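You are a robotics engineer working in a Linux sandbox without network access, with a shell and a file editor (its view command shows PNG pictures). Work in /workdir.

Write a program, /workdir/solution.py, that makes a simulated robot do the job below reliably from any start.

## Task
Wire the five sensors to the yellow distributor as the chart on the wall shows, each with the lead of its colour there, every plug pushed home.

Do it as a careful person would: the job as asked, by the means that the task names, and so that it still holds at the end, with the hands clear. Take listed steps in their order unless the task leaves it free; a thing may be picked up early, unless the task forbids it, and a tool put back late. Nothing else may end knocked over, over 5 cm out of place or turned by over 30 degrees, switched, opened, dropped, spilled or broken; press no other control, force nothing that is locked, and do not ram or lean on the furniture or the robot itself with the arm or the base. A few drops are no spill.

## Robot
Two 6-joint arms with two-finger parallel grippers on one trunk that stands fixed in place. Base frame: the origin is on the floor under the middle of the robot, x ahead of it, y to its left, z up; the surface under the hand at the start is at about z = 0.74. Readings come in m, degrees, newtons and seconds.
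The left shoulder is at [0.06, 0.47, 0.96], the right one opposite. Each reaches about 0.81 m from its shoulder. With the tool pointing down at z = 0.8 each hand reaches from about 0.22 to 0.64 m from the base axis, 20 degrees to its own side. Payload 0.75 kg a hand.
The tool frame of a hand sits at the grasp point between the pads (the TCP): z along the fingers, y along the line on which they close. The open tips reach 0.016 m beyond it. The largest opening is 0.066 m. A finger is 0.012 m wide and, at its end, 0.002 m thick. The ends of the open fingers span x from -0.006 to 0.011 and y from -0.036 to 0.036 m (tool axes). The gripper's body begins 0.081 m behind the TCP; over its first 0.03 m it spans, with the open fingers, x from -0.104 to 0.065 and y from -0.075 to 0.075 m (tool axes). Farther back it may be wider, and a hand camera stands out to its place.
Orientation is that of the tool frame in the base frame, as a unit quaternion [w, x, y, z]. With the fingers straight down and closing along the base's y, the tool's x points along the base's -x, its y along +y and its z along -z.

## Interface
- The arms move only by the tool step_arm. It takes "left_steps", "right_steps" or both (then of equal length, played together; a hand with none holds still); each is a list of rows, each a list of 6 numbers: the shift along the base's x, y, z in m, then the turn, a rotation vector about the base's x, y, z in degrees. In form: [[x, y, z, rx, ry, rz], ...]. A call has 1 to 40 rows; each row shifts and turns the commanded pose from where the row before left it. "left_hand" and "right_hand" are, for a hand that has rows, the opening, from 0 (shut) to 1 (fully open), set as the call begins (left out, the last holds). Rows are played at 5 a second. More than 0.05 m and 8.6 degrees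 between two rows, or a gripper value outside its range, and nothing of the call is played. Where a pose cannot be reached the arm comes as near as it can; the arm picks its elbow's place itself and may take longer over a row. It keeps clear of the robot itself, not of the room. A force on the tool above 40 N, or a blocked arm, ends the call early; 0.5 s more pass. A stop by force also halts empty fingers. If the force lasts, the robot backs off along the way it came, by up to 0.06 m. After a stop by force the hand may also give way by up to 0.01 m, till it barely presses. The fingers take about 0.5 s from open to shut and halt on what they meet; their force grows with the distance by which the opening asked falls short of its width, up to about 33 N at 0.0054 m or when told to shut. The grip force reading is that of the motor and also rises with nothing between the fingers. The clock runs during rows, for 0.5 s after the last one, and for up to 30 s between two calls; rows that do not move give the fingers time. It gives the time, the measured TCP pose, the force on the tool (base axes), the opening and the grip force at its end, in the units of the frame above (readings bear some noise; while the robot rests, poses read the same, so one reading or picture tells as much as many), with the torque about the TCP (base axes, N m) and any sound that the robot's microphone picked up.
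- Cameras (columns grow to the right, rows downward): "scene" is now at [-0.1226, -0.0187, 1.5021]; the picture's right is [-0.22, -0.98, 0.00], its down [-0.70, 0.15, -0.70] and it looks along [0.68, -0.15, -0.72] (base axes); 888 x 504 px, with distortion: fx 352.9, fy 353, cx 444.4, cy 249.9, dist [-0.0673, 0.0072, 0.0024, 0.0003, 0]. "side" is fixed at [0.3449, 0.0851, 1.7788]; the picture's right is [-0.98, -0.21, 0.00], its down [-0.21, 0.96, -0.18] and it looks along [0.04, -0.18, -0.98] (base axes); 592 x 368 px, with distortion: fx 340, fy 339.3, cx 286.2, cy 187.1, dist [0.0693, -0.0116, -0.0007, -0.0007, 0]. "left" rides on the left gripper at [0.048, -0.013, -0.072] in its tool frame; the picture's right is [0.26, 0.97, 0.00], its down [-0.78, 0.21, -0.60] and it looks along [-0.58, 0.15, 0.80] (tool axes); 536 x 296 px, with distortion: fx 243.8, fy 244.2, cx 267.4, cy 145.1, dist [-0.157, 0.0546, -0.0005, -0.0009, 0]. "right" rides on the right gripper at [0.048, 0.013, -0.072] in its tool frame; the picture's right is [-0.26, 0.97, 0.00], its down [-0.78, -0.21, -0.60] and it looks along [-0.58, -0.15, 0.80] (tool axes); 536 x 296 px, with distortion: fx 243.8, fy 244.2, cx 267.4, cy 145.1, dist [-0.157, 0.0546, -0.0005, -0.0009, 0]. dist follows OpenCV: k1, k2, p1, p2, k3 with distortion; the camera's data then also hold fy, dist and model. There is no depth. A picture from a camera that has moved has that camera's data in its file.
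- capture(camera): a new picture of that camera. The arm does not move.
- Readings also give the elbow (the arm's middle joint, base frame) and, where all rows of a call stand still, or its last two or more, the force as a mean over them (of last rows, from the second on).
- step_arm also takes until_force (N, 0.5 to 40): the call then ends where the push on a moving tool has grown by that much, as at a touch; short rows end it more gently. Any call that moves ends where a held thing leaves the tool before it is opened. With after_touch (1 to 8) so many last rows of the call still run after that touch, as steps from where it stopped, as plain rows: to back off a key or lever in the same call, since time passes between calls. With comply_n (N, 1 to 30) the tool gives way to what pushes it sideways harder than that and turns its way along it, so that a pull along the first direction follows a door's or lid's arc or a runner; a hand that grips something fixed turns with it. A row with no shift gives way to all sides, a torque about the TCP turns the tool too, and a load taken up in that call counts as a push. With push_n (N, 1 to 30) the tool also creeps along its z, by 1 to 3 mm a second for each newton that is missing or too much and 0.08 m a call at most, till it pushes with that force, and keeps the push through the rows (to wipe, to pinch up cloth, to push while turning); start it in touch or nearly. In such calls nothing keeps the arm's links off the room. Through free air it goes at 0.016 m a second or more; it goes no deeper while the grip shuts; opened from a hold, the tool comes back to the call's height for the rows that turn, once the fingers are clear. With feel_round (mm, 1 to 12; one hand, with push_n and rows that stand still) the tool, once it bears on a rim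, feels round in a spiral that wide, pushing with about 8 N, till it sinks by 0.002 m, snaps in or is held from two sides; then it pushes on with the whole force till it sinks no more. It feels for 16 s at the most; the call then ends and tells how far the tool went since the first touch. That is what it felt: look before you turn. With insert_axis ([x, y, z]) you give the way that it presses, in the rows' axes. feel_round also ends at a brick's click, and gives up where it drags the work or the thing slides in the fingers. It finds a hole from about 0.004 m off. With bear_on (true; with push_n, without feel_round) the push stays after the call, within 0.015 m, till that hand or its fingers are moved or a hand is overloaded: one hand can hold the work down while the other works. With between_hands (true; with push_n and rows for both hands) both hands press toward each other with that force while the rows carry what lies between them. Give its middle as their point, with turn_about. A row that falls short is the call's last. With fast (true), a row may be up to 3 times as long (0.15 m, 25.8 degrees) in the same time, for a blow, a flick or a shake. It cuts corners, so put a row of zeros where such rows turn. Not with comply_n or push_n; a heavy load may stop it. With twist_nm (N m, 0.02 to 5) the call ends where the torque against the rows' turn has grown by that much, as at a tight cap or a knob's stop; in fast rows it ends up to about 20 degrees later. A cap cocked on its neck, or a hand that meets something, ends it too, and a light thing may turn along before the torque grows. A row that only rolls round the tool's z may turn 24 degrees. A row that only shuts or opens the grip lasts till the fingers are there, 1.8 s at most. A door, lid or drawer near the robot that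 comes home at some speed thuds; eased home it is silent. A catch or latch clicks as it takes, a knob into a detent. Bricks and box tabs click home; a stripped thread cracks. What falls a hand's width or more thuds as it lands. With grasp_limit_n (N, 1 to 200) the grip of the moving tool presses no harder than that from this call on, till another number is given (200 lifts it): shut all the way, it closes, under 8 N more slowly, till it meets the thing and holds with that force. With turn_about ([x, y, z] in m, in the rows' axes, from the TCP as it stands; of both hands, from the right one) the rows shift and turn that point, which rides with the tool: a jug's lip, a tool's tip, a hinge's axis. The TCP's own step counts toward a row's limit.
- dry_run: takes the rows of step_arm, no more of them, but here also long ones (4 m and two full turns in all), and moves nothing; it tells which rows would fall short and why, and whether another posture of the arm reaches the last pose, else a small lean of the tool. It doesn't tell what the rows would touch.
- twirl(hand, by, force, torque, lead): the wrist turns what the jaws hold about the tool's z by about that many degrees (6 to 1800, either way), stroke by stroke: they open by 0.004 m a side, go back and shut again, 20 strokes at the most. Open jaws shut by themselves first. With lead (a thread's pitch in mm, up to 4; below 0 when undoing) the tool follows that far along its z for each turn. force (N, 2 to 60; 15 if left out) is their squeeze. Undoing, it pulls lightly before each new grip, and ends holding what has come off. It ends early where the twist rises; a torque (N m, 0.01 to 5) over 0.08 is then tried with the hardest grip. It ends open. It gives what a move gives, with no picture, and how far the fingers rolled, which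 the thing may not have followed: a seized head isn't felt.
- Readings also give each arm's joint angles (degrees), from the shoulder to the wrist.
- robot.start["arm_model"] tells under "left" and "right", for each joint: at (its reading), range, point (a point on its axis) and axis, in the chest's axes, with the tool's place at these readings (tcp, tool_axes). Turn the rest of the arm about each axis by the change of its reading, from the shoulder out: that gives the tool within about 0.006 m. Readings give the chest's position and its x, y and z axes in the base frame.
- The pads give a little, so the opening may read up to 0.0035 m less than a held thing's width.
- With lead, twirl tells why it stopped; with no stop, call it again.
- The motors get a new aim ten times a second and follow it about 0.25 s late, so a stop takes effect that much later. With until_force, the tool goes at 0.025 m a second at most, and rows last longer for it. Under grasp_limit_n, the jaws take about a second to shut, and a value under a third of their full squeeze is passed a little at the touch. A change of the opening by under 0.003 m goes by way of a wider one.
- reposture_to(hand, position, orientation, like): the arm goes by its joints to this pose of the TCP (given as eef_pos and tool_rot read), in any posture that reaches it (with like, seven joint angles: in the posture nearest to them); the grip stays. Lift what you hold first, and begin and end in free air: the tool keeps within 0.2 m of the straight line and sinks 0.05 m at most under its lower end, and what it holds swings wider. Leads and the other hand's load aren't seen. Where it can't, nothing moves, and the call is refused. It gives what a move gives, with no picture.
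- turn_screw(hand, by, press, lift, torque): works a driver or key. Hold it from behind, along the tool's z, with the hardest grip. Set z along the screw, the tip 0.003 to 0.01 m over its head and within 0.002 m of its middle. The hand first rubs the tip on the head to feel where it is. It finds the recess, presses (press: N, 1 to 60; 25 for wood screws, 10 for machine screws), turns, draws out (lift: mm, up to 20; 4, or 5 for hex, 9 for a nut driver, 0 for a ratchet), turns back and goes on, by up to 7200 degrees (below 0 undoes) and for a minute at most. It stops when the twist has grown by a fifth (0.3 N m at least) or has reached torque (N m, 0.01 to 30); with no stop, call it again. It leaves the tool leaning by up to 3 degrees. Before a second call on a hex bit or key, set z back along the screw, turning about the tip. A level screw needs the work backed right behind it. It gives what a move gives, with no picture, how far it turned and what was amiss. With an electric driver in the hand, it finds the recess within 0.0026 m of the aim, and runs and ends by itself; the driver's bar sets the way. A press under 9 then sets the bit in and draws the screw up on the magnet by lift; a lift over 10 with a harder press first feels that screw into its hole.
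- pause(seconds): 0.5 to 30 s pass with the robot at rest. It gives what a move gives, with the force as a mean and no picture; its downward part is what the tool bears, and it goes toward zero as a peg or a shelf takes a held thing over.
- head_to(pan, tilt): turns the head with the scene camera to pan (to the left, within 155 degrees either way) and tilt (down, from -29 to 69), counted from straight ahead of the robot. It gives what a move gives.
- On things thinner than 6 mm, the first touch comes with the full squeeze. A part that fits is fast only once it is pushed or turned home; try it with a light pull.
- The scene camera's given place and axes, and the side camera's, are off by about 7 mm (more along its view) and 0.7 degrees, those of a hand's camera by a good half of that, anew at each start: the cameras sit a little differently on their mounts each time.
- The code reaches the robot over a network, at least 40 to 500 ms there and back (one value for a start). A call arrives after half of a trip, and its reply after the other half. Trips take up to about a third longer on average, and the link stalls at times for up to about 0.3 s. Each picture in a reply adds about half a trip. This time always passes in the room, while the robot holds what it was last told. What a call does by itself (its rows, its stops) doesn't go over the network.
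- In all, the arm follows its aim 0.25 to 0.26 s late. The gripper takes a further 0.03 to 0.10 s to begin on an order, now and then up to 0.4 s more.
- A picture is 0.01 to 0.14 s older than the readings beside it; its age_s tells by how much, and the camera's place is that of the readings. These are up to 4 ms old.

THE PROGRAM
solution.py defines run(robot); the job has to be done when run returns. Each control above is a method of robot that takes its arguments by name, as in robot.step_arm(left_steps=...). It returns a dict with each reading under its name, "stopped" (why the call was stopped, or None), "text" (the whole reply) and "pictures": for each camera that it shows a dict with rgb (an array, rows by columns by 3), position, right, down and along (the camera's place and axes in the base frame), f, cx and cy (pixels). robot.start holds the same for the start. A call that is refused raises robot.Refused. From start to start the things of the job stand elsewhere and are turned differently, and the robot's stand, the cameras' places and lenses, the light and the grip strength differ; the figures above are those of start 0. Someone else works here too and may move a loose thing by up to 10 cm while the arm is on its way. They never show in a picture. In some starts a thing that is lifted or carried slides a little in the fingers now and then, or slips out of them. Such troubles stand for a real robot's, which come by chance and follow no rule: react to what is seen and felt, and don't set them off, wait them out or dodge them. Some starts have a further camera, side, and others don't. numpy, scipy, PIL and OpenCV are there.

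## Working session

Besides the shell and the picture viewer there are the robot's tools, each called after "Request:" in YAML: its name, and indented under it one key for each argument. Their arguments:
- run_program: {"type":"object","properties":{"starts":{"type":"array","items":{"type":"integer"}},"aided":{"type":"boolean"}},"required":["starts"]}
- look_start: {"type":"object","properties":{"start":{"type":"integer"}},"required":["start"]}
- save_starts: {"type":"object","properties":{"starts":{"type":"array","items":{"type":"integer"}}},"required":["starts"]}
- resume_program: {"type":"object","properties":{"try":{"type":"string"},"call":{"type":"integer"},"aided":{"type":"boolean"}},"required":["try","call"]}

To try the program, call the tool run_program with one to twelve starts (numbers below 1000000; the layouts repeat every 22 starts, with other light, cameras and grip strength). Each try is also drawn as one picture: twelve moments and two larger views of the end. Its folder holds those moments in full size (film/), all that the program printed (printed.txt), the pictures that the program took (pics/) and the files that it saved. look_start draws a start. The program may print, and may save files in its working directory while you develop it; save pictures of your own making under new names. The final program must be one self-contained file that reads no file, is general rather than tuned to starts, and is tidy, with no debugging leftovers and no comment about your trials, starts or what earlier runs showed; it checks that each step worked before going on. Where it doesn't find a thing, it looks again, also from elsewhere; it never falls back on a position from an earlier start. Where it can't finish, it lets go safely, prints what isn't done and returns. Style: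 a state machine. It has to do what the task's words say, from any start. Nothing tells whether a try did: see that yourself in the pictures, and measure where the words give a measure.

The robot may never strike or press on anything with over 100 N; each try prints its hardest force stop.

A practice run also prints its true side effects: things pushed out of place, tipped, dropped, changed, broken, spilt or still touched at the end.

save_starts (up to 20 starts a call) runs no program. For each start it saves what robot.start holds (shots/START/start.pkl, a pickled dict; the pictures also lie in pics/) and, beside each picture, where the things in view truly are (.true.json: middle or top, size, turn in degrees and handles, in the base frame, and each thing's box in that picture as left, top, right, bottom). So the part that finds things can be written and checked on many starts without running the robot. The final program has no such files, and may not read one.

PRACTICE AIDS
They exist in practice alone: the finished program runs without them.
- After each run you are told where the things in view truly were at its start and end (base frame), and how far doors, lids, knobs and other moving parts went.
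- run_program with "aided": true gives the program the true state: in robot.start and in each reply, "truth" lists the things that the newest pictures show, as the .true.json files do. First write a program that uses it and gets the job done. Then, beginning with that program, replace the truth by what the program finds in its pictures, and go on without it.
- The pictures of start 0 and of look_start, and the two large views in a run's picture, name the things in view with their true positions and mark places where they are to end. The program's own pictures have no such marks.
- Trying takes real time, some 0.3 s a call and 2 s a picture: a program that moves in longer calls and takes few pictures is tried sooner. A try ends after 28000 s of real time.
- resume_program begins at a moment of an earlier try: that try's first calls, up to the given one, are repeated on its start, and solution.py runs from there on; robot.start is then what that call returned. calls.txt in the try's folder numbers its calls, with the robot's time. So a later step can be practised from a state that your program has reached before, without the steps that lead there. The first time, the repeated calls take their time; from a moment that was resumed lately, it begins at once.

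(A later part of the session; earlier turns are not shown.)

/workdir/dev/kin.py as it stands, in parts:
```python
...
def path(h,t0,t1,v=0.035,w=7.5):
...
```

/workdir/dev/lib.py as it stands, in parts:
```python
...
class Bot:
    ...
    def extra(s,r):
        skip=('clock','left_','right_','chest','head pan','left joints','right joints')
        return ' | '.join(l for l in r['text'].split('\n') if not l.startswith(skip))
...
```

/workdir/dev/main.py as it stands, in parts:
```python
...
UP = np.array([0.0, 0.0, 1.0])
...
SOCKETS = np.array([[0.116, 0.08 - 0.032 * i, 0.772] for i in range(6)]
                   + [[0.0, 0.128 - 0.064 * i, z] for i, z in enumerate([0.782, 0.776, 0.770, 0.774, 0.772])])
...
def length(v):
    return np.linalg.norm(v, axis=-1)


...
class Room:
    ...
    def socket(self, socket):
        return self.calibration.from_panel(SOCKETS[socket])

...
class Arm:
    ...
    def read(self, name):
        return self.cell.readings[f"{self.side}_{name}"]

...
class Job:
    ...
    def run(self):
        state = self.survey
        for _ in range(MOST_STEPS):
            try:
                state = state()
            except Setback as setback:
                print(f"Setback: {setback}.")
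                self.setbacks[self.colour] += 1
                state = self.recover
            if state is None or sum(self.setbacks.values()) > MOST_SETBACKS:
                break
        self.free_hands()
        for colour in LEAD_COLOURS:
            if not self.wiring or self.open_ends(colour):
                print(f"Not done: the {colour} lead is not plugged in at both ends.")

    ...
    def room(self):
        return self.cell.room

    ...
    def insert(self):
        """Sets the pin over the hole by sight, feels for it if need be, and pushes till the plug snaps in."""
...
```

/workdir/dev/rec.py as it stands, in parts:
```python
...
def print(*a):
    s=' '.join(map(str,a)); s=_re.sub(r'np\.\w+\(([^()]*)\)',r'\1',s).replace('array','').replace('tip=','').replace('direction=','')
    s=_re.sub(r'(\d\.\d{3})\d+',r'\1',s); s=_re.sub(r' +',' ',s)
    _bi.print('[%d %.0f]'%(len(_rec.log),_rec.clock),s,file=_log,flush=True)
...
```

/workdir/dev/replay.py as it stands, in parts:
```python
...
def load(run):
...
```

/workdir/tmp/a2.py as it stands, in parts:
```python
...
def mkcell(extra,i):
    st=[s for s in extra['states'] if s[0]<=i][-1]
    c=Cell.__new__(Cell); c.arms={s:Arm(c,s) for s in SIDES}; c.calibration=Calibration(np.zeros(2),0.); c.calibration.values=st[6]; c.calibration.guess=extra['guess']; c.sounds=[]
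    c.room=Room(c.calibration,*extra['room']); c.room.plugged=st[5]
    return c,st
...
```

Request:
run_program:
  starts: [2,4,5,6,8,9,10,11,13,14,15,16]
  aided: true

```text
start 2: the program ran to its end; ended at 1279 s after 553 calls; force stops 0; side effects: none; picture: runs/016_start2/film.png
truly, at the start (base frame, m): yellow lead middle [0.31, -0.335, 0.746]; yellow plug middle [0.229, -0.271, 0.746], turned -99.0 degrees; yellow plug middle [0.222, -0.316, 0.746], turned -99.0 degrees; blue lead middle [0.455, 0.129, 0.743]; blue plug middle [0.36, 0.162, 0.746], turned -96.0 degrees; blue plug middle [0.355, 0.117, 0.746], turned -96.0 degrees; orange lead middle [0.49, 0.004, 0.743]; orange plug middle [0.419, 0.062, 0.746], turned -130.0 degrees; orange plug middle [0.39, 0.026, 0.746], turned -130.0 degrees; grey lead middle [0.329, -0.406, 0.743]; grey plug middle [0.232, -0.431, 0.746], turned -63.0 degrees; grey plug middle [0.254, -0.472, 0.746], turned -63.0 degrees; black lead middle [0.326, 0.1, 0.743]; black plug middle [0.229, 0.12, 0.746], turned -89.0 degrees; black plug middle [0.23, 0.074, 0.746], turned -89.0 degrees
truly, at the end (base frame, m): yellow lead middle [0.436, -0.101, 0.813]; yellow plug middle [0.485, -0.174, 0.785], turned -160.0 degrees; yellow plug middle [0.369, -0.062, 0.796], turned -93.0 degrees; blue lead middle [0.404, -0.133, 0.802]; blue plug middle [0.485, -0.111, 0.785], turned 134.0 degrees; blue plug middle [0.368, -0.126, 0.79], turned 179.0 degrees; orange lead middle [0.446, -0.234, 0.812]; orange plug middle [0.485, -0.238, 0.785], turned -110.0 degrees; orange plug middle [0.369, -0.189, 0.784], turned 34.0 degrees; grey lead middle [0.446, -0.189, 0.812]; grey plug middle [0.484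, -0.143, 0.788], turned 136.0 degrees; grey plug middle [0.367, -0.255, 0.793], turned -98.0 degrees; black lead middle [0.456, -0.306, 0.805]; black plug middle [0.485, -0.27, 0.785], turned -156.0 degrees; black plug middle [0.369, -0.318, 0.785], turned 175.0 degrees; door middle [0.516, 0.799, 0.999], turned to 0.0 degrees (shut 0.0, open 100.0)
truly, parts that move: door turns from 0 (shut) to 100 (open) degrees: 0 at the start, 0 to 0 on the way, 0 at the end

start 4: the program ran to its end; ended at 1702 s after 819 calls; force stops 1, the hardest at 40 N; side effects: none; picture: runs/016_start4/film.png
truly, at the start (base frame, m): yellow lead middle [0.499, -0.409, 0.743]; yellow plug middle [0.408, -0.369, 0.746], turned -101.0 degrees; yellow plug middle [0.4, -0.414, 0.746], turned -101.0 degrees; blue lead middle [0.337, 0.042, 0.743]; blue plug middle [0.26, 0.024, 0.746], turned -93.0 degrees; blue plug middle [0.258, -0.022, 0.746], turned -92.0 degrees; orange lead middle [0.48, 0.003, 0.743]; orange plug middle [0.396, 0.048, 0.746], turned -113.0 degrees; orange plug middle [0.378, 0.006, 0.746], turned -113.0 degrees; grey lead middle [0.514, -0.601, 0.743]; grey plug middle [0.427, -0.553, 0.746], turned -106.0 degrees; grey plug middle [0.414, -0.597, 0.746], turned -106.0 degrees; black lead middle [0.553, 0.232, 0.743]; black plug middle [0.466, 0.279, 0.746], turned -105.0 degrees; black plug middle [0.454, 0.235, 0.746], turned -105.0 degrees
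truly, at the end (base frame, m): yellow lead middle [0.485, -0.094, 0.805]; yellow plug middle [0.535, -0.173, 0.786], turned -158.0 degrees; yellow plug middle [0.419, -0.062, 0.795], turned -93.0 degrees; blue lead middle [0.492, -0.082, 0.807]; blue plug middle [0.419, -0.125, 0.789], turned -130.0 degrees; blue plug middle [0.536, -0.11, 0.786], turned -61.0 degrees; orange lead middle [0.548, -0.105, 0.778]; orange plug middle [0.581, -0.09, 0.754], turned 123.0 degrees; orange plug middle [0.537, 0.015, 0.746], turned 32.0 degrees; grey lead middle [0.559, -0.082, 0.781]; grey plug middle [0.536, -0.142, 0.786], turned -48.0 degrees; grey plug middle [0.513, 0.019, 0.751], turned -174.0 degrees; black lead middle [0.474, -0.267, 0.854]; black plug middle [0.535, -0.27, 0.785], turned -95.0 degrees; black plug middle [0.419, -0.318, 0.785], turned -31.0 degrees; door middle [0.566, 0.799, 0.999], turned to 0.0 degrees (shut 0.0, open 100.0)
truly, parts that move: door turns from 0 (shut) to 100 (open) degrees: 0 at the start, 0 to 0 on the way, 0 at the end

start 5: the program ran to its end; ended at 1326 s after 664 calls; force stops 0; side effects: none; picture: runs/016_start5/film.png
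truly, at the start (base frame, m): yellow lead middle [0.325, -0.214, 0.747]; yellow plug middle [0.263, -0.161, 0.746], turned -62.0 degrees; yellow plug middle [0.285, -0.202, 0.746], turned -62.0 degrees; blue lead middle [0.458, 0.242, 0.743]; blue plug middle [0.359, 0.256, 0.746], turned -85.0 degrees; blue plug middle [0.363, 0.21, 0.746], turned -85.0 degrees; orange lead middle [0.434, 0.133, 0.743]; orange plug middle [0.338, 0.161, 0.746], turned -93.0 degrees; orange plug middle [0.336, 0.115, 0.746], turned -93.0 degrees; grey lead middle [0.475, -0.519, 0.743]; grey plug middle [0.407, -0.446, 0.746], turned -124.0 degrees; grey plug middle [0.382, -0.484, 0.746], turned -124.0 degrees; black lead middle [0.327, 0.219, 0.743]; black plug middle [0.239, 0.268, 0.746], turned -106.0 degrees; black plug middle [0.227, 0.223, 0.746], turned -106.0 degrees
truly, at the end (base frame, m): yellow lead middle [0.401, -0.052, 0.817]; yellow plug middle [0.369, 0.037, 0.795], turned -73.0 degrees; yellow plug middle [0.484, -0.075, 0.787], turned -138.0 degrees; blue lead middle [0.45, -0.061, 0.81]; blue plug middle [0.485, -0.01, 0.785], turned -151.0 degrees; blue plug middle [0.369, -0.026, 0.79], turned -108.0 degrees; orange lead middle [0.436, -0.119, 0.813]; orange plug middle [0.368, -0.091, 0.784], turned -125.0 degrees; orange plug middle [0.486, -0.138, 0.787], turned -86.0 degrees; grey lead middle [0.45, -0.111, 0.811]; grey plug middle [0.369, -0.154, 0.788], turned -88.0 degrees; grey plug middle [0.486, -0.042, 0.786], turned 45.0 degrees; black lead middle [0.44, -0.162, 0.805]; black plug middle [0.369, -0.218, 0.785], turned -98.0 degrees; black plug middle [0.485, -0.17, 0.785], turned 30.0 degrees

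start 6: the program ran to its end; ended at 1241 s after 576 calls; force stops 1, the hardest at 40 N; side effects: none; picture: runs/016_start6/film.png
truly, at the start (base frame, m): yellow lead middle [0.455, -0.338, 0.743]; yellow plug middle [0.354, -0.339, 0.746], turned -73.0 degrees; yellow plug middle [0.368, -0.383, 0.746], turned -73.0 degrees; blue lead middle [0.347, 0.154, 0.743]; blue plug middle [0.252, 0.185, 0.746], turned -95.0 degrees; blue plug middle [0.248, 0.14, 0.746], turned -95.0 degrees; orange lead middle [0.377, 0.046, 0.743]; orange plug middle [0.287, 0.072, 0.746], turned -104.0 degrees; orange plug middle [0.275, 0.027, 0.746], turned -104.0 degrees; grey lead middle [0.446, -0.53, 0.743]; grey plug middle [0.363, -0.474, 0.746], turned -111.0 degrees; grey plug middle [0.347, -0.517, 0.746], turned -111.0 degrees; black lead middle [0.389, 0.239, 0.743]; black plug middle [0.302, 0.286, 0.746], turned -105.0 degrees; black plug middle [0.29, 0.242, 0.746], turned -105.0 degrees
truly, at the end (base frame, m): yellow lead middle [0.468, -0.007, 0.788]; yellow plug middle [0.485, -0.123, 0.788], turned 141.0 degrees; yellow plug middle [0.363, 0.029, 0.749], turned 128.0 degrees; blue lead middle [0.454, -0.046, 0.81]; blue plug middle [0.369, -0.076, 0.789], turned 134.0 degrees; blue plug middle [0.484, -0.06, 0.787], turned -112.0 degrees; orange lead middle [0.452, -0.128, 0.804]; orange plug middle [0.369, -0.14, 0.783], turned -130.0 degrees; orange plug middle [0.486, -0.187, 0.786], turned -69.0 degrees; grey lead middle [0.422, -0.12, 0.795]; grey plug middle [0.369, -0.204, 0.787], turned -90.0 degrees; grey plug middle [0.485, -0.091, 0.786], turned -53.0 degrees; black lead middle [0.425, -0.204, 0.832]; black plug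 middle [0.485, -0.22, 0.785], turned -160.0 degrees; black plug middle [0.369, -0.268, 0.785], turned 75.0 degrees; door middle [0.516, 0.849, 0.999], turned to 0.0 degrees (shut 0.0, open 100.0)
truly, parts that move: door turns from 0 (shut) to 100 (open) degrees: 0 at the start, 0 to 0 on the way, 0 at the end

start 8: the program ran to its end; ended at 1229 s after 595 calls; force stops 1, the hardest at 40 N; side effects: none; picture: runs/016_start8/film.png
truly, at the start (base frame, m): yellow lead middle [0.371, -0.28, 0.743]; yellow plug middle [0.282, -0.235, 0.746], turned -102.0 degrees; yellow plug middle [0.272, -0.28, 0.746], turned -102.0 degrees; blue lead middle [0.36, 0.163, 0.743]; blue plug middle [0.288, 0.194, 0.746], turned -129.0 degrees; blue plug middle [0.259, 0.159, 0.746], turned -129.0 degrees; orange lead middle [0.496, 0.1, 0.743]; orange plug middle [0.411, 0.141, 0.746], turned -113.0 degrees; orange plug middle [0.393, 0.099, 0.746], turned -113.0 degrees; grey lead middle [0.53, -0.411, 0.743]; grey plug middle [0.43, -0.41, 0.746], turned -77.0 degrees; grey plug middle [0.44, -0.455, 0.746], turned -77.0 degrees; black lead middle [0.386, 0.37, 0.743]; black plug middle [0.288, 0.355, 0.746], turned -68.0 degrees; black plug middle [0.305, 0.312, 0.746], turned -68.0 degrees
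truly, at the end (base frame, m): yellow lead middle [0.477, 0.01, 0.813]; yellow plug middle [0.535, -0.074, 0.786], turned -125.0 degrees; yellow plug middle [0.418, 0.038, 0.797], turned -66.0 degrees; blue lead middle [0.454, -0.054, 0.835]; blue plug middle [0.42, -0.026, 0.789], turned 28.0 degrees; blue plug middle [0.534, -0.01, 0.786], turned -68.0 degrees; orange lead middle [0.46, -0.138, 0.811]; orange plug middle [0.42, -0.09, 0.783], turned -116.0 degrees; orange plug middle [0.535, -0.139, 0.785], turned -51.0 degrees; grey lead middle [0.476, -0.069, 0.806]; grey plug middle [0.419, -0.154, 0.787], turned -88.0 degrees; grey plug middle [0.535, -0.042, 0.786], turned -78.0 degrees; black lead middle [0.502, -0.153, 0.836]; black plug middle [0.535, -0.169, 0.786], turned 114.0 degrees; black plug middle [0.419, -0.217, 0.786], turned -89.0 degrees; nozzle shaft middle [0.281, -0.815, 0.777], turned -90.0 degrees

start 9: the program ran to its end; ended at 1949 s after 787 calls; force stops 0; side effects: none; picture: runs/016_start9/film.png
truly, at the start (base frame, m): yellow lead middle [0.493, -0.317, 0.743]; yellow plug middle [0.404, -0.264, 0.746], turned -112.0 degrees; yellow plug middle [0.397, -0.313, 0.746], turned -107.0 degrees; blue lead middle [0.35, 0.204, 0.743]; blue plug middle [0.251, 0.218, 0.746], turned -85.0 degrees; blue plug middle [0.255, 0.172, 0.746], turned -85.0 degrees; orange lead middle [0.377, 0.101, 0.743]; orange plug middle [0.286, 0.135, 0.746], turned -101.0 degrees; orange plug middle [0.277, 0.09, 0.746], turned -101.0 degrees; grey lead middle [0.397, -0.372, 0.743]; grey plug middle [0.298, -0.383, 0.746], turned -70.0 degrees; grey plug middle [0.313, -0.426, 0.746], turned -70.0 degrees; black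 lead middle [0.391, 0.289, 0.743]; black plug middle [0.303, 0.335, 0.746], turned -104.0 degrees; black plug middle [0.292, 0.291, 0.746], turned -104.0 degrees
truly, at the end (base frame, m): yellow lead middle [0.45, 0.028, 0.771]; yellow plug middle [0.407, 0.085, 0.747], turned 126.0 degrees; yellow plug middle [0.46, -0.01, 0.753], turned -150.0 degrees; blue lead middle [0.494, -0.024, 0.797]; blue plug middle [0.535, -0.01, 0.785], turned -109.0 degrees; blue plug middle [0.42, -0.026, 0.79], turned -92.0 degrees; orange lead middle [0.467, -0.103, 0.815]; orange plug middle [0.419, -0.09, 0.783], turned -119.0 degrees; orange plug middle [0.534, -0.139, 0.786], turned 40.0 degrees; grey lead middle [0.501, -0.101, 0.797]; grey plug middle [0.536, -0.042, 0.786], turned 148.0 degrees; grey plug middle [0.419, -0.154, 0.787], turned -99.0 degrees; black lead middle [0.484, -0.169, 0.8]; black plug middle [0.419, -0.218, 0.785], turned -105.0 degrees; black plug middle [0.535, -0.171, 0.788], turned -36.0 degrees; nozzle shaft middle [0.281, -0.815, 0.777], turned -90.0 degrees

start 10: the program ran to its end; ended at 1535 s after 702 calls; force stops 0; side effects: none; picture: runs/016_start10/film.png
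truly, at the start (base frame, m): yellow lead middle [0.301, -0.222, 0.744]; yellow plug middle [0.238, -0.145, 0.746], turned -126.0 degrees; yellow plug middle [0.211, -0.182, 0.746], turned -126.0 degrees; blue lead middle [0.422, 0.267, 0.743]; blue plug middle [0.323, 0.273, 0.746], turned -81.0 degrees; blue plug middle [0.33, 0.228, 0.746], turned -81.0 degrees; orange lead middle [0.394, 0.16, 0.743]; orange plug middle [0.297, 0.181, 0.746], turned -89.0 degrees; orange plug middle [0.298, 0.135, 0.746], turned -89.0 degrees; grey lead middle [0.473, -0.367, 0.743]; grey plug middle [0.373, -0.362, 0.746], turned -80.0 degrees; grey plug middle [0.381, -0.407, 0.746], turned -80.0 degrees; black lead middle [0.361, 0.34, 0.743]; black plug middle [0.264, 0.358, 0.746], turned -87.0 degrees; black plug middle [0.266, 0.312, 0.746], turned -87.0 degrees
truly, at the end (base frame, m): yellow lead middle [0.403, 0.055, 0.804]; yellow plug middle [0.319, 0.088, 0.795], turned 9.0 degrees; yellow plug middle [0.435, -0.023, 0.786], turned 1.0 degrees; blue lead middle [0.387, 0.053, 0.872]; blue plug middle [0.319, 0.024, 0.789], turned -64.0 degrees; blue plug middle [0.435, 0.04, 0.785], turned -41.0 degrees; orange lead middle [0.384, -0.108, 0.802]; orange plug middle [0.435, -0.088, 0.785], turned -110.0 degrees; orange plug middle [0.319, -0.04, 0.783], turned -70.0 degrees; grey lead middle [0.357, -0.009, 0.81]; grey plug middle [0.319, -0.103, 0.788], turned -119.0 degrees; grey plug middle [0.434, 0.008, 0.786], turned -50.0 degrees; black lead middle [0.406, -0.129, 0.822]; black plug middle [0.319, -0.168, 0.785], turned 122.0 degrees; black plug middle [0.435, -0.12, 0.785], turned -67.0 degrees; nozzle shaft middle [0.181, -0.765, 0.777], turned -90.0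 degrees

start 11: the program ran to its end; ended at 2185 s after 1021 calls; force stops 1, the hardest at 40 N; side effects: wp yellow lead is still touched; wp orange lead is still touched; picture: runs/016_start11/film.png
truly, at the start (base frame, m): yellow lead middle [0.408, -0.241, 0.743]; yellow plug middle [0.313, -0.212, 0.746], turned -94.0 degrees; yellow plug middle [0.309, -0.258, 0.746], turned -94.0 degrees; blue lead middle [0.346, 0.222, 0.743]; blue plug middle [0.271, 0.288, 0.746], turned -118.0 degrees; blue plug middle [0.249, 0.248, 0.746], turned -118.0 degrees; orange lead middle [0.284, 0.111, 0.743]; orange plug middle [0.206, 0.084, 0.746], turned -82.0 degrees; orange plug middle [0.213, 0.039, 0.746], turned -82.0 degrees; grey lead middle [0.444, -0.363, 0.743]; grey plug middle [0.344, -0.357, 0.746], turned -80.0 degrees; grey plug middle [0.352, -0.402, 0.746], turned -80.0 degrees; black lead middle [0.342, 0.362, 0.743]; black plug middle [0.254, 0.407, 0.746], turned -104.0 degrees; black plug middle [0.243, 0.363, 0.746], turned -104.0 degrees
truly, at the end (base frame, m): yellow lead middle [0.451, 0.061, 0.799]; yellow plug middle [0.485, -0.023, 0.786], turned 115.0 degrees; yellow plug middle [0.369, 0.088, 0.796], turned -62.0 degrees; blue lead middle [0.439, 0.005, 0.804]; blue plug middle [0.369, 0.024, 0.789], turned -82.0 degrees; blue plug middle [0.485, 0.04, 0.785], turned 9.0 degrees; orange lead middle [0.455, 0.046, 0.768]; orange plug middle [0.445, 0.125, 0.755], turned 73.0 degrees; orange plug middle [0.461, 0.128, 0.752], turned 31.0 degrees; grey lead middle [0.419, -0.051, 0.792]; grey plug middle [0.37, -0.104, 0.788], turned 59.0 degrees; grey plug middle [0.485, 0.008, 0.785], turned -1.0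 degrees; black lead middle [0.46, -0.13, 0.805]; black plug middle [0.369, -0.168, 0.786], turned -137.0 degrees; black plug middle [0.485, -0.119, 0.786], turned -91.0 degrees; nozzle shaft middle [0.231, -0.765, 0.777], turned -90.0 degrees

start 13: the program ran to its end; ended at 1255 s after 546 calls; force stops 1, the hardest at 40 N; side effects: none; picture: runs/016_start13/film.png
truly, at the start (base frame, m): yellow lead middle [0.322, -0.253, 0.746]; yellow plug middle [0.23, -0.208, 0.746], turned -78.0 degrees; yellow plug middle [0.239, -0.253, 0.746], turned -78.0 degrees; blue lead middle [0.458, 0.255, 0.743]; blue plug middle [0.359, 0.244, 0.746], turned -70.0 degrees; blue plug middle [0.374, 0.201, 0.746], turned -70.0 degrees; orange lead middle [0.316, 0.097, 0.743]; orange plug middle [0.232, 0.135, 0.746], turned -114.0 degrees; orange plug middle [0.213, 0.093, 0.746], turned -114.0 degrees; grey lead middle [0.32, -0.489, 0.743]; grey plug middle [0.25, -0.418, 0.746], turned -122.0 degrees; grey plug middle [0.225, -0.456, 0.746], turned -122.0 degrees; black lead middle [0.377, 0.38, 0.743]; black plug middle [0.278, 0.369, 0.746], turned -70.0 degrees; black plug middle [0.293, 0.326, 0.746], turned -70.0 degrees
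truly, at the end (base frame, m): yellow lead middle [0.396, -0.023, 0.816]; yellow plug middle [0.319, 0.038, 0.795], turned 10.0 degrees; yellow plug middle [0.434, -0.074, 0.786], turned 20.0 degrees; blue lead middle [0.391, -0.044, 0.807]; blue plug middle [0.319, -0.026, 0.79], turned 175.0 degrees; blue plug middle [0.435, -0.01, 0.785], turned -50.0 degrees; orange lead middle [0.388, -0.138, 0.812]; orange plug middle [0.436, -0.138, 0.786], turned -141.0 degrees; orange plug middle [0.319, -0.09, 0.783], turned -90.0 degrees; grey lead middle [0.408, -0.092, 0.796]; grey plug middle [0.319, -0.153, 0.788], turned -143.0 degrees; grey plug middle [0.436, -0.041, 0.786], turned -72.0 degrees; black lead middle [0.348, -0.181, 0.814]; black plug middle [0.435, -0.169, 0.785], turned -60.0 degrees; black plug middle [0.319, -0.219, 0.788], turned 8.0 degrees; nozzle shaft middle [0.181, -0.815, 0.777], turned -90.0 degrees

start 14: the program ran to its end; ended at 1098 s after 490 calls; force stops 3, the hardest at 40 N; side effects: none; picture: runs/016_start14/film.png
truly, at the start (base frame, m): yellow lead middle [0.368, -0.369, 0.743]; yellow plug middle [0.272, -0.329, 0.746], turned -84.0 degrees; yellow plug middle [0.277, -0.375, 0.746], turned -84.0 degrees; blue lead middle [0.352, 0.082, 0.745]; blue plug middle [0.256, 0.057, 0.746], turned -59.0 degrees; blue plug middle [0.279, 0.017, 0.746], turned -59.0 degrees; orange lead middle [0.435, 0.119, 0.743]; orange plug middle [0.337, 0.099, 0.746], turned -66.0 degrees; orange plug middle [0.356, 0.058, 0.746], turned -66.0 degrees; grey lead middle [0.567, -0.543, 0.743]; grey plug middle [0.469, -0.524, 0.746], turned -88.0 degrees; grey plug middle [0.47, -0.57, 0.746], turned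 -88.0 degrees; black lead middle [0.554, 0.195, 0.743]; black plug middle [0.461, 0.23, 0.746], turned -98.0 degrees; black plug middle [0.455, 0.185, 0.746], turned -98.0 degrees
truly, at the end (base frame, m): yellow lead middle [0.504, -0.1, 0.818]; yellow plug middle [0.536, -0.173, 0.787], turned 177.0 degrees; yellow plug middle [0.42, -0.063, 0.798], turned -95.0 degrees; blue lead middle [0.487, -0.124, 0.792]; blue plug middle [0.535, -0.11, 0.786], turned -136.0 degrees; blue plug middle [0.417, -0.126, 0.793], turned -130.0 degrees; orange lead middle [0.497, -0.189, 0.833]; orange plug middle [0.535, -0.238, 0.785], turned -109.0 degrees; orange plug middle [0.419, -0.191, 0.785], turned -47.0 degrees; grey lead middle [0.501, -0.219, 0.823]; grey plug middle [0.419, -0.255, 0.787], turned -96.0 degrees; grey plug middle [0.536, -0.142, 0.786], turned -31.0 degrees; black lead middle [0.481, -0.253, 0.795]; black plug middle [0.419, -0.318, 0.785], turned -117.0 degrees; black plug middle [0.535, -0.269, 0.785], turned 19.0 degrees; door middle [0.566, 0.799, 0.999], turned to 0.0 degrees (shut 0.0, open 100.0)
truly, parts that move: door turns from 0 (shut) to 100 (open) degrees: 0 at the start, 0 to 0 on the way, 0 at the end

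start 15: the program ran to its end; ended at 1481 s after 738 calls; force stops 0; side effects: none; picture: runs/016_start15/film.png
truly, at the start (base frame, m): yellow lead middle [0.305, -0.29, 0.743]; yellow plug middle [0.222, -0.231, 0.746], turned -103.0 degrees; yellow plug middle [0.212, -0.276, 0.746], turned -103.0 degrees; blue lead middle [0.383, 0.236, 0.743]; blue plug middle [0.283, 0.234, 0.746], turned -76.0 degrees; blue plug middle [0.294, 0.19, 0.746], turned -76.0 degrees; orange lead middle [0.304, 0.1, 0.743]; orange plug middle [0.21, 0.128, 0.746], turned -96.0 degrees; orange plug middle [0.205, 0.082, 0.746], turned -96.0 degrees; grey lead middle [0.404, -0.459, 0.743]; grey plug middle [0.317, -0.41, 0.746], turned -107.0 degrees; grey plug middle [0.304, -0.454, 0.746], turned -107.0 degrees; black lead middle [0.428, 0.337, 0.743]; black plug middle [0.331, 0.356, 0.746], turned -88.0 degrees; black plug middle [0.332, 0.311, 0.746], turned -88.0 degrees
truly, at the end (base frame, m): yellow lead middle [0.415, -0.023, 0.824]; yellow plug middle [0.319, 0.038, 0.795], turned -146.0 degrees; yellow plug middle [0.435, -0.075, 0.786], turned -78.0 degrees; blue lead middle [0.395, -0.066, 0.808]; blue plug middle [0.436, -0.01, 0.786], turned -108.0 degrees; blue plug middle [0.319, -0.026, 0.789], turned 163.0 degrees; orange lead middle [0.372, -0.155, 0.841]; orange plug middle [0.319, -0.091, 0.783], turned 162.0 degrees; orange plug middle [0.435, -0.138, 0.785], turned -117.0 degrees; grey lead middle [0.38, -0.066, 0.796]; grey plug middle [0.318, -0.154, 0.788], turned -118.0 degrees; grey plug middle [0.436, -0.041, 0.786], turned -96.0 degrees; black lead middle [0.382, -0.155, 0.799]; black plug middle [0.319, -0.218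, 0.785], turned -150.0 degrees; black plug middle [0.435, -0.169, 0.786], turned -64.0 degrees; nozzle shaft middle [0.181, -0.815, 0.777], turned -90.0 degrees

start 16: the program ran to its end; ended at 1577 s after 719 calls; force stops 6, the hardest at 40 N; side effects: none; picture: runs/016_start16/film.png
truly, at the start (base frame, m): yellow lead middle [0.336, -0.171, 0.744]; yellow plug middle [0.275, -0.092, 0.746], turned -128.0 degrees; yellow plug middle [0.247, -0.129, 0.746], turned -128.0 degrees; blue lead middle [0.387, 0.338, 0.743]; blue plug middle [0.286, 0.34, 0.746], turned -75.0 degrees; blue plug middle [0.298, 0.295, 0.746], turned -75.0 degrees; orange lead middle [0.285, 0.153, 0.743]; orange plug middle [0.22, 0.143, 0.746], turned -105.0 degrees; orange plug middle [0.208, 0.099, 0.746], turned -105.0 degrees; grey lead middle [0.496, -0.36, 0.743]; grey plug middle [0.412, -0.306, 0.746], turned -109.0 degrees; grey plug middle [0.397, -0.35, 0.746], turned -109.0 degrees; black lead middle [0.493, 0.391, 0.743]; black plug middle [0.397, 0.42, 0.746], turned -93.0 degrees; black plug middle [0.395, 0.374, 0.746], turned -93.0 degrees
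truly, at the end (base frame, m): yellow lead middle [0.457, 0.113, 0.807]; yellow plug middle [0.486, 0.026, 0.786], turned 15.0 degrees; yellow plug middle [0.369, 0.139, 0.797], turned -52.0 degrees; blue lead middle [0.46, 0.093, 0.807]; blue plug middle [0.484, 0.091, 0.786], turned -175.0 degrees; blue plug middle [0.369, 0.074, 0.789], turned -90.0 degrees; orange lead middle [0.481, 0.03, 0.8]; orange plug middle [0.403, 0.12, 0.754], turned -159.0 degrees; orange plug middle [0.486, -0.038, 0.786], turned 65.0 degrees; grey lead middle [0.423, 0.007, 0.802]; grey plug middle [0.485, 0.059, 0.785], turned 141.0 degrees; grey plug middle [0.369, -0.053, 0.788], turned -86.0 degrees; black lead middle [0.442, -0.12, 0.803]; black plug middle [0.369, -0.118, 0.785], turned -122.0 degrees; black plug middle [0.485, -0.07, 0.785], turned -46.0 degrees; nozzle shaft middle [0.231, -0.715, 0.777], turned -90.0 degrees
```

```bash
cd /workdir; export OMP_NUM_THREADS=1; ls runs/016_start2; cat > dev/loose.py <<'E'
"loose.py NNN : when did seated plugs move (aided runs)"
import sys; sys.path.insert(0,'/workdir/tmp')
from a2 import *
import glob
SEAT=0.0133
for run in sorted(glob.glob(f'/workdir/runs/{sys.argv[1]}_*'),key=lambda r:int(r.split('start')[-1])):
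    run=run.split('/')[-1]; log,extra=pickle.load(open(f'/workdir/runs/{run}/log.pkl','rb')); states=extra['states']
    c,_=mkcell(extra,1e9); last={}; prev=0; print('##',run,open(f'/workdir/runs/{run}/log.txt').read().strip().split('\n')[-1])
    for i,(n,k,r) in enumerate(log,1):
        if n!='capture' or not r.get('truth'): continue
        st=[q for q in states if q[0]<i][-1]; ch=[]
        for s in list(last):
            if s not in st[5]: del last[s]
        for s,col in st[5].items():
            ps=[x for x in r['truth'] if x['name']==col+' plug']
            if len(ps)<2 and not any(length(np.array(x['centre'])-c.room.socket(s)-SEAT*UP)<0.015 for x in ps): continue
            x=min(ps,key=lambda x:length(np.array(x['centre'])-c.room.socket(s)-SEAT*UP))
            out=length(np.array(x['centre'])-c.room.socket(s)-SEAT*UP)>0.015
            h=99 if out else round((x['centre'][2]-SOCKETS[s,2]-SEAT)*1e3)
            lvl=0 if h<2 else h
            if lvl!=last.get(s,(0,0))[0]:
                since=last.get(s,(0,None))[1]
                ch.append((s,'OUT' if out else '%+d t%s'%(h,x.get('tilt')),since))
            last[s]=(lvl,i)
        for s,t,since in ch:
            ss=[q for q in states if (since or i-12)<=q[0]<i]; ss=[[q for q in states if q[0]<(since or i-12)][-1]]+ss
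            print('  %s-%d plug %d %s:'%(since,i,s,t),ss[-1][2],ss[-1][3],'anchor',ss[-1][4],' '.join(q[1] for q in ss)[-60:],'|',ss[0][2],ss[0][3])
E
python dev/loose.py 016
```

```text
calls.txt
film
film.png
log.pkl
log.txt
pics
printed.txt
solution.py
## 016_start2 [553 1279] wall 2034 cpu 62
  None-125 plug 1 +2 t3: grey 1 anchor 9 insert release choose | grey 1
  163-171 plug 1 +3 t4: yellow 2 anchor 6 take reseat | yellow 2
  171-173 plug 9 +4 t9: yellow 2 anchor 6 reseat carry insert | yellow 2
  173-176 plug 9 +5 t8: yellow 2 anchor 6 insert | yellow 2
  343-355 plug 9 +6 t5: orange 8 anchor 4 insert release find | orange 4
## 016_start4 [819 1702] wall 2204 cpu 82
  103-113 plug 9 OUT: grey 1 anchor 9 insert release choose | grey 1
  None-113 plug 1 +2 t5: grey 1 anchor 9 insert release choose | grey 1
  185-198 plug 1 +1 t4: grey 1 anchor 9 inspect inspect press inspect | orange 1
  464-474 plug 8 OUT: grey 1 anchor None find find unplug carry insert | grey 9
  464-474 plug 4 OUT: grey 1 anchor None find find unplug carry insert | grey 9
## 016_start5 [664 1326] wall 1949 cpu 71
  None-247 plug 8 +4 t3: orange 4 anchor 8 insert release find | orange 8
  257-266 plug 8 +5 t3: orange 4 anchor 8 take reseat | orange 4
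  363-369 plug 4 +2 t4: black 10 anchor None take carry insert | black 10
  601-617 plug 8 +1 t3: orange 8 anchor 4 inspect inspect press inspect | grey 8
  626-640 plug 2 +2 t4: grey 1 anchor 9 inspect inspect press inspect | orange 1
## 016_start6 [576 1241] wall 1559 cpu 59
  379-391 plug 6 OUT: blue 7 anchor 0 insert release find | blue 0
  379-391 plug 2 +3 t5: blue 7 anchor 0 insert release find | blue 0
  None-391 plug 0 +2 t4: blue 7 anchor 0 insert release find | blue 0
## 016_start8 [595 1228] wall 1697 cpu 58
  395-406 plug 6 +2 t3: blue 0 anchor 7 insert release find | blue 7
  None-406 plug 7 +2 t4: blue 0 anchor 7 insert release find | blue 7
  425-438 plug 7 OUT: blue 0 anchor 7 insert release choose inspect | blue 0
## 016_start9 [787 1949] wall 2988 cpu 85
  None-577 plug 5 +3 t1: black 5 anchor 10 insert release choose | black 5
## 016_start10 [702 1534] wall 2216 cpu 67
  None-217 plug 1 +2 t2: grey 1 anchor 9 insert release choose | grey 1
  350-361 plug 10 OUT: orange 4 anchor None find find unplug carry insert | orange 8
  350-361 plug 5 OUT: orange 4 anchor None find find unplug carry insert | orange 8
  460-475 plug 1 +1 t3: grey 1 anchor 9 inspect inspect press inspect | grey 1
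## 016_start11 [1021 2185] wall 3300 cpu 84
  490-498 plug 9 OUT: orange 4 anchor 8 insert reseat | orange 4
  490-498 plug 1 +2 t5: orange 4 anchor 8 insert reseat | orange 4
  525-540 plug 1 +1 t3: grey 1 anchor 9 inspect inspect press inspect | orange 1
  667-682 plug 7 +3 t3: grey 1 anchor None find find unplug carry insert | grey 9
  667-682 plug 0 OUT: grey 1 anchor None find find unplug carry insert | grey 9
  667-682 plug 8 OUT: grey 1 anchor None find find unplug carry insert | grey 9
  667-682 plug 4 OUT: grey 1 anchor None find find unplug carry insert | grey 9
  685-695 plug 7 +4 t3: grey 9 anchor 1 insert release find | grey 1
  821-835 plug 7 +0 t0: blue 7 anchor None inspect inspect press inspect | blue 7
## 016_start13 [546 1255] wall 1783 cpu 64
  None-470 plug 10 +2 t4: black 5 anchor 10 insert release find | black 10
  476-484 plug 10 +3 t4: black 5 anchor 10 take reseat | black 5
## 016_start14 [490 1098] wall 1586 cpu 60
  126-141 plug 6 +3 t4: yellow 2 anchor 6 insert release choose recover calibrate choose | yellow 2
  None-141 plug 2 +2 t4: yellow 2 anchor 6 insert release choose recover calibrate choose | yellow 2
  465-477 plug 7 +4 t4: grey 1 anchor 9 insert release choose inspect | grey 1
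  465-477 plug 8 +2 t3: grey 1 anchor 9 insert release choose inspect | grey 1
## 016_start15 [738 1481] wall 2260 cpu 78
## 016_start16 [719 1577] wall 2395 cpu 75
  None-146 plug 6 +2 t4: yellow 2 anchor 6 insert release find | yellow 6
```

```bash
cd /workdir && for r in runs/016_*; do echo "## $r: $(grep -c '== insert' $r/log.txt) ins, $(grep -c '== unplug' $r/log.txt) unplug, $(grep -c '== press' $r/log.txt) press, $(grep -c '== reseat' $r/log.txt) reseat, $(grep -c '== hand_on' $r/log.txt) hand"; grep "Setback\|Traceback\|Error\|WATCHDOG" $r/log.txt | sed 's/Setback: //; s/ [0-9]*\]/]/' | cut -c1-75 | tr '\n' ' '; echo; done
```

```text
## runs/016_start10: 13 ins, 1 unplug, 8 press, 6 reseat, 1 hand
[109] the black plug is not where it was expected. 
## runs/016_start11: 16 ins, 2 unplug, 6 press, 11 reseat, 0 hand
[343] the plug slipped out of the left hand. [462] the plug slipped out of the right hand. [636] the plug slipped out of the left hand. [924] the blue plug lies awkwardly for this grip. [978] the orange plug lies awkwardly for this grip. [992] the orange plug is not where it was expected. [1006] the orange plug lies awkwardly for this grip. [1021] WATCHDOG 
## runs/016_start13: 11 ins, 0 unplug, 1 press, 8 reseat, 3 hand

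## runs/016_start14: 10 ins, 0 unplug, 0 press, 8 reseat, 2 hand
[69] the plug slipped out of the right hand. [135] the right arm was stopped on its way. [437] the plug slipped out of the right hand. 
## runs/016_start15: 13 ins, 0 unplug, 3 press, 9 reseat, 8 hand

## runs/016_start16: 14 ins, 2 unplug, 2 press, 9 reseat, 1 hand
[367] the orange plug lies awkwardly for this grip. [387] the right arm was stopped on its way. [437] the right arm was stopped on its way. [544] the plug slipped out of the left hand. [554] the orange plug is not where it was expected. [632] the plug slipped out of the right hand. [642] the orange plug lies awkwardly for this grip. [653] the orange plug lies awkwardly for this grip. [716] the orange plug lies awkwardly for this grip. 
## runs/016_start2: 14 ins, 0 unplug, 0 press, 12 reseat, 1 hand
[284] the plug slipped out of the left hand. [372] the plug slipped out of the right hand. 
## runs/016_start4: 12 ins, 2 unplug, 6 press, 9 reseat, 1 hand
[173] the fingers don't get round the orange plug. [281] the plug slipped out of the right hand. [307] the plug slipped out of the right hand. [324] the picture shows too little of the table to tell colours by. [492] the grey plug is not where it was expected. [786] the grey plug is not where it was expected. [798] the grey plug is not where it was expected. [816] the pose is out of the left arm's reach. 
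## runs/016_start5: 13 ins, 1 unplug, 4 press, 8 reseat, 1 hand
[207] the plug slipped out of the right hand. [279] the plug slipped out of the right hand. [474] the yellow plug lies awkwardly for this grip. 
## runs/016_start6: 10 ins, 0 unplug, 1 press, 8 reseat, 1 hand
[232] the plug slipped out of the right hand. [444] the plug slipped out of the left hand. [527] the plug slipped out of the left hand. 
## runs/016_start8: 11 ins, 0 unplug, 1 press, 6 reseat, 1 hand
[237] the plug slipped out of the right hand. 
## runs/016_start9: 17 ins, 1 unplug, 0 press, 12 reseat, 2 hand
[136] the plug slipped out of the right hand. [224] the pose is out of the right arm's reach. [349] the plug slipped out of the left hand. [390] the plug slipped out of the left hand. [546] the fingers missed the black plug. [658] the yellow plug doesn't go in. [763] the yellow plug doesn't go in. [784] the plug slipped out of the right hand. 
```

```bash
cd /workdir && export OMP_NUM_THREADS=1; for r in runs/016_*; do echo "## $r" $(grep "heard: .*pop" $r/log.txt | cut -d' ' -f1 | tr '\n' ' '); done; echo; awk -F'[][ ]' '$2>=108 && $2<=176' runs/016_start2/log.txt | grep -v "near\|options\|== plan\|== take\|width" | cut -c1-170; tail -32 runs/016_start2/log.txt | cut -c1-120
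```

```text
## runs/016_start10 [357 [358
## runs/016_start11 [491 [676 [677 [678 [724
## runs/016_start13
## runs/016_start14
## runs/016_start15
## runs/016_start16 [436 [667
## runs/016_start2
## runs/016_start4 [111 [424 [471
## runs/016_start5 [418
## runs/016_start6 [387
## runs/016_start8 [436
## runs/016_start9 [784

[108 225] hover [24.671 -0.983 30.248] [ 0.762 -0.011 0.648] 1.306 -5.0
[112 232] low look [-0.028 0.456 -0.206] [1 2 3 4 5] [-1.117 0.285 -0.223] 1.637
[116 240]  depth [0.079 1.69 4.209] [-0.1, 0.7, 1.0]
[117 242]  depth [ 0.254 -0.208 -1.608] [-1.6, -1.1, -0.9]
[118 250]  > the right went: [0.000, 0.000, -0.005] | heard: snap | stopped in row 3 (right): it sank and bears again, or is held from two sides
[118 250]  depth [ 1.004 -0.024 -8.55 ] [-0.6, -0.3, 1.6]
[119 267]  > the right went: [0.0, 0.000, -0.001]
[119 267]  depth [ 1.099 -0.129 -10.272] [-3.8, -2.5, 13.3]
[119 267] == release grey 1 
[122 272]  truth [([0.483, -0.14, 0.786], 129.0, 8), ([0.369, -0.253, 0.788], -104.0, 4)]
[122 272]  LOOSE [(1, 14, 8)]
[122 272] == choose grey 1 wall 404 cpu 16
[125 278] == find yellow 6 
[128 283] seen [ 0.25 -0.311] [(([ 0.237, -0.271]), 0.76), (([ 0.229, -0.317]), 0.75), (([ 0.371, -0.358]), 0.3), (([ 0.319, -0.313]), 0.28)]
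[128 283] take right [ 42. -14.324] False Plug(([ 0.205, -0.313, 0.745]), ([-0.99 , 0.136, -0.034]), score=0.883) carry
[136 296] grip error [ 0.705 0.106 -2.473] 16.075 -1.601
[137 299] == carry yellow 6 
[137 299] carry 0.0 1.0 [ 51.129 0.07 -29.29 -93.014 -10.209 94.808]
[137 299] landing Plug(([ 0.252, -0.218, 0.746]), ([-0.616, -0.788, 0. ]), score=1.954)
[140 314] == insert yellow 6 
[141 314] hover [23.474 -0.002 30.826] [0.762 0.01 0.647] 1.705 0.0
[144 319] low look [-0.076 0.232 0.049] [0 1 2 3 4 6 7 8] [ 0.031 -0.454 0.277] 1.762
[148 327]  depth [ 0.585 -0.716 3.114] [-4.1, -5.8, 2.5]
[149 329]  depth [ 0.649 0.262 -4.662] [0.5, -3.0, 0.0]
[149 329]  depth [ 0.649 0.262 -4.662] [0.5, -3.0, 0.0]
[150 337]  > the right went: [0.000, 0.000, -0.005] | heard: snap | stopped in row 3 (right): it sank and bears again, or is held from two sides
[150 337]  depth [ 0.641 0.652 -10.848] [-1.7, -4.0, 1.0]
[150 337] == release yellow 6 
[153 341]  truth [([0.287, -0.235, 0.746], 103.0, 90), ([0.369, -0.062, 0.795], -89.0, 1)]
[153 341]  LOOSE [(1, 15, 3)]
[153 341] == find yellow 2 
[156 347] seen [ 0.267 -0.199] [(([ 0.293, -0.235]), 0.73), (([ 0.318, -0.225]), 0.31), (([ 0.307, -0.233]), 0.23), (([ 0.433, -0.185]), 0.21)]
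[156 347] take right [25.21 0. ] False Plug(([ 0.271, -0.241, 0.743]), ([-0.968, -0.242, -0.069]), score=0.904) reseat
[163 361] grip error [-0.497 -0.842 -1.577] 0.061 -4.977
[164 364] == reseat yellow 2 
[164 364] reseat at Plug(([ 0.264, -0.223, 0.746]), ([-0.259, -0.966, 0. ]), score=0.231)
[167 372] eased 0.011 5.2
[171 377] reseated [23.208 0.191 25.65 ] [ 0.814 -0.018 0.581] 1.519 0.024 29.9
[171 377] == carry yellow 2 
[171 377] carry 65.0 0.960 [ -37.327 -18.546 25.959 110.986 -51.594 -119.089]
[172 386] == insert yellow 2 
[173 386] hover [23.326 0.332 24.972] [ 0.83 -0. 0.558] 1.481 65.0
[176 390] low look [0.334 0.543 0.129] [0 1 2] [-0.191 -0.252 -0.42 ] 1.621
[531 1245]  > the right went: [0.0, -0.000, -0.000]
[531 1245]  depth [ 1.748 -2.739 -10.084] [2.5, 2.6, 8.4]
[531 1245] == release blue 0 
[534 1250]  truth [([0.485, -0.111, 0.785], 134.0, 2), ([0.368, -0.126, 0.79], 179.0, 3)]
[534 1250]  LOOSE [(9, 19, 6), (1, 16, 4)]
[534 1250] == choose blue 0 wall 2006 cpu 61
[534 1250] == inspect blue 0 
[537 1253]  standing [ 0.491 -0.14 ] [-0.185 -0.554 1.325] 2.567 1.218
[537 1253]  standing [ 0.491 -0.172] [ 0.094 0.176 -0.833] 3.118 1.463
[537 1253]  standing [ 0.491 -0.108] [-0.075 -0.567 -0.694] 0.954 1.441
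[537 1253]  LOOSE [(9, 19, 6), (1, 16, 4)]
[537 1253] == inspect blue 0 
[540 1257]  standing [ 0.492 -0.268] [ 0.152 0.469 -0.432] 0.412 1.677
[540 1257]  standing [ 0.491 -0.236] [-0.001 -0.01 -0.679] 2.409 1.330
[540 1257]  LOOSE [(9, 19, 6), (1, 16, 4)]
[540 1257] == inspect blue 4 
[543 1262]  standing [ 0.374 -0.061] [0.048 0.455 0.332] 1.333 1.624
[543 1262]  LOOSE [(9, 19, 6), (1, 16, 4)]
[543 1262] == inspect blue 6 
[546 1266]  standing [ 0.375 -0.189] [ 0.481 0.923 -0.145] 0.933 1.490
[546 1266]  standing [ 0.375 -0.125] [-0.021 -0.164 -1.085] 0.315 1.462
[546 1266]  LOOSE [(9, 19, 6), (1, 16, 4)]
[546 1266] == inspect blue 7 
[549 1270]  standing [ 0.375 -0.253] [-0.085 -0.955 2.648] 2.269 1.251
[549 1270]  LOOSE [(9, 19, 6), (1, 16, 4)]
[549 1270] == inspect blue 9 
[552 1274]  standing [ 0.376 -0.317] [ 0.069 0.501 -0.222] 0.278 1.838
[552 1274]  LOOSE [(9, 19, 6), (1, 16, 4)]
[552 1274] == inspect blue 10 
[552 1274]  LOOSE [(9, 19, 6), (1, 16, 4)]
[553 1279] END
[553 1279] wall 2034 cpu 62
```

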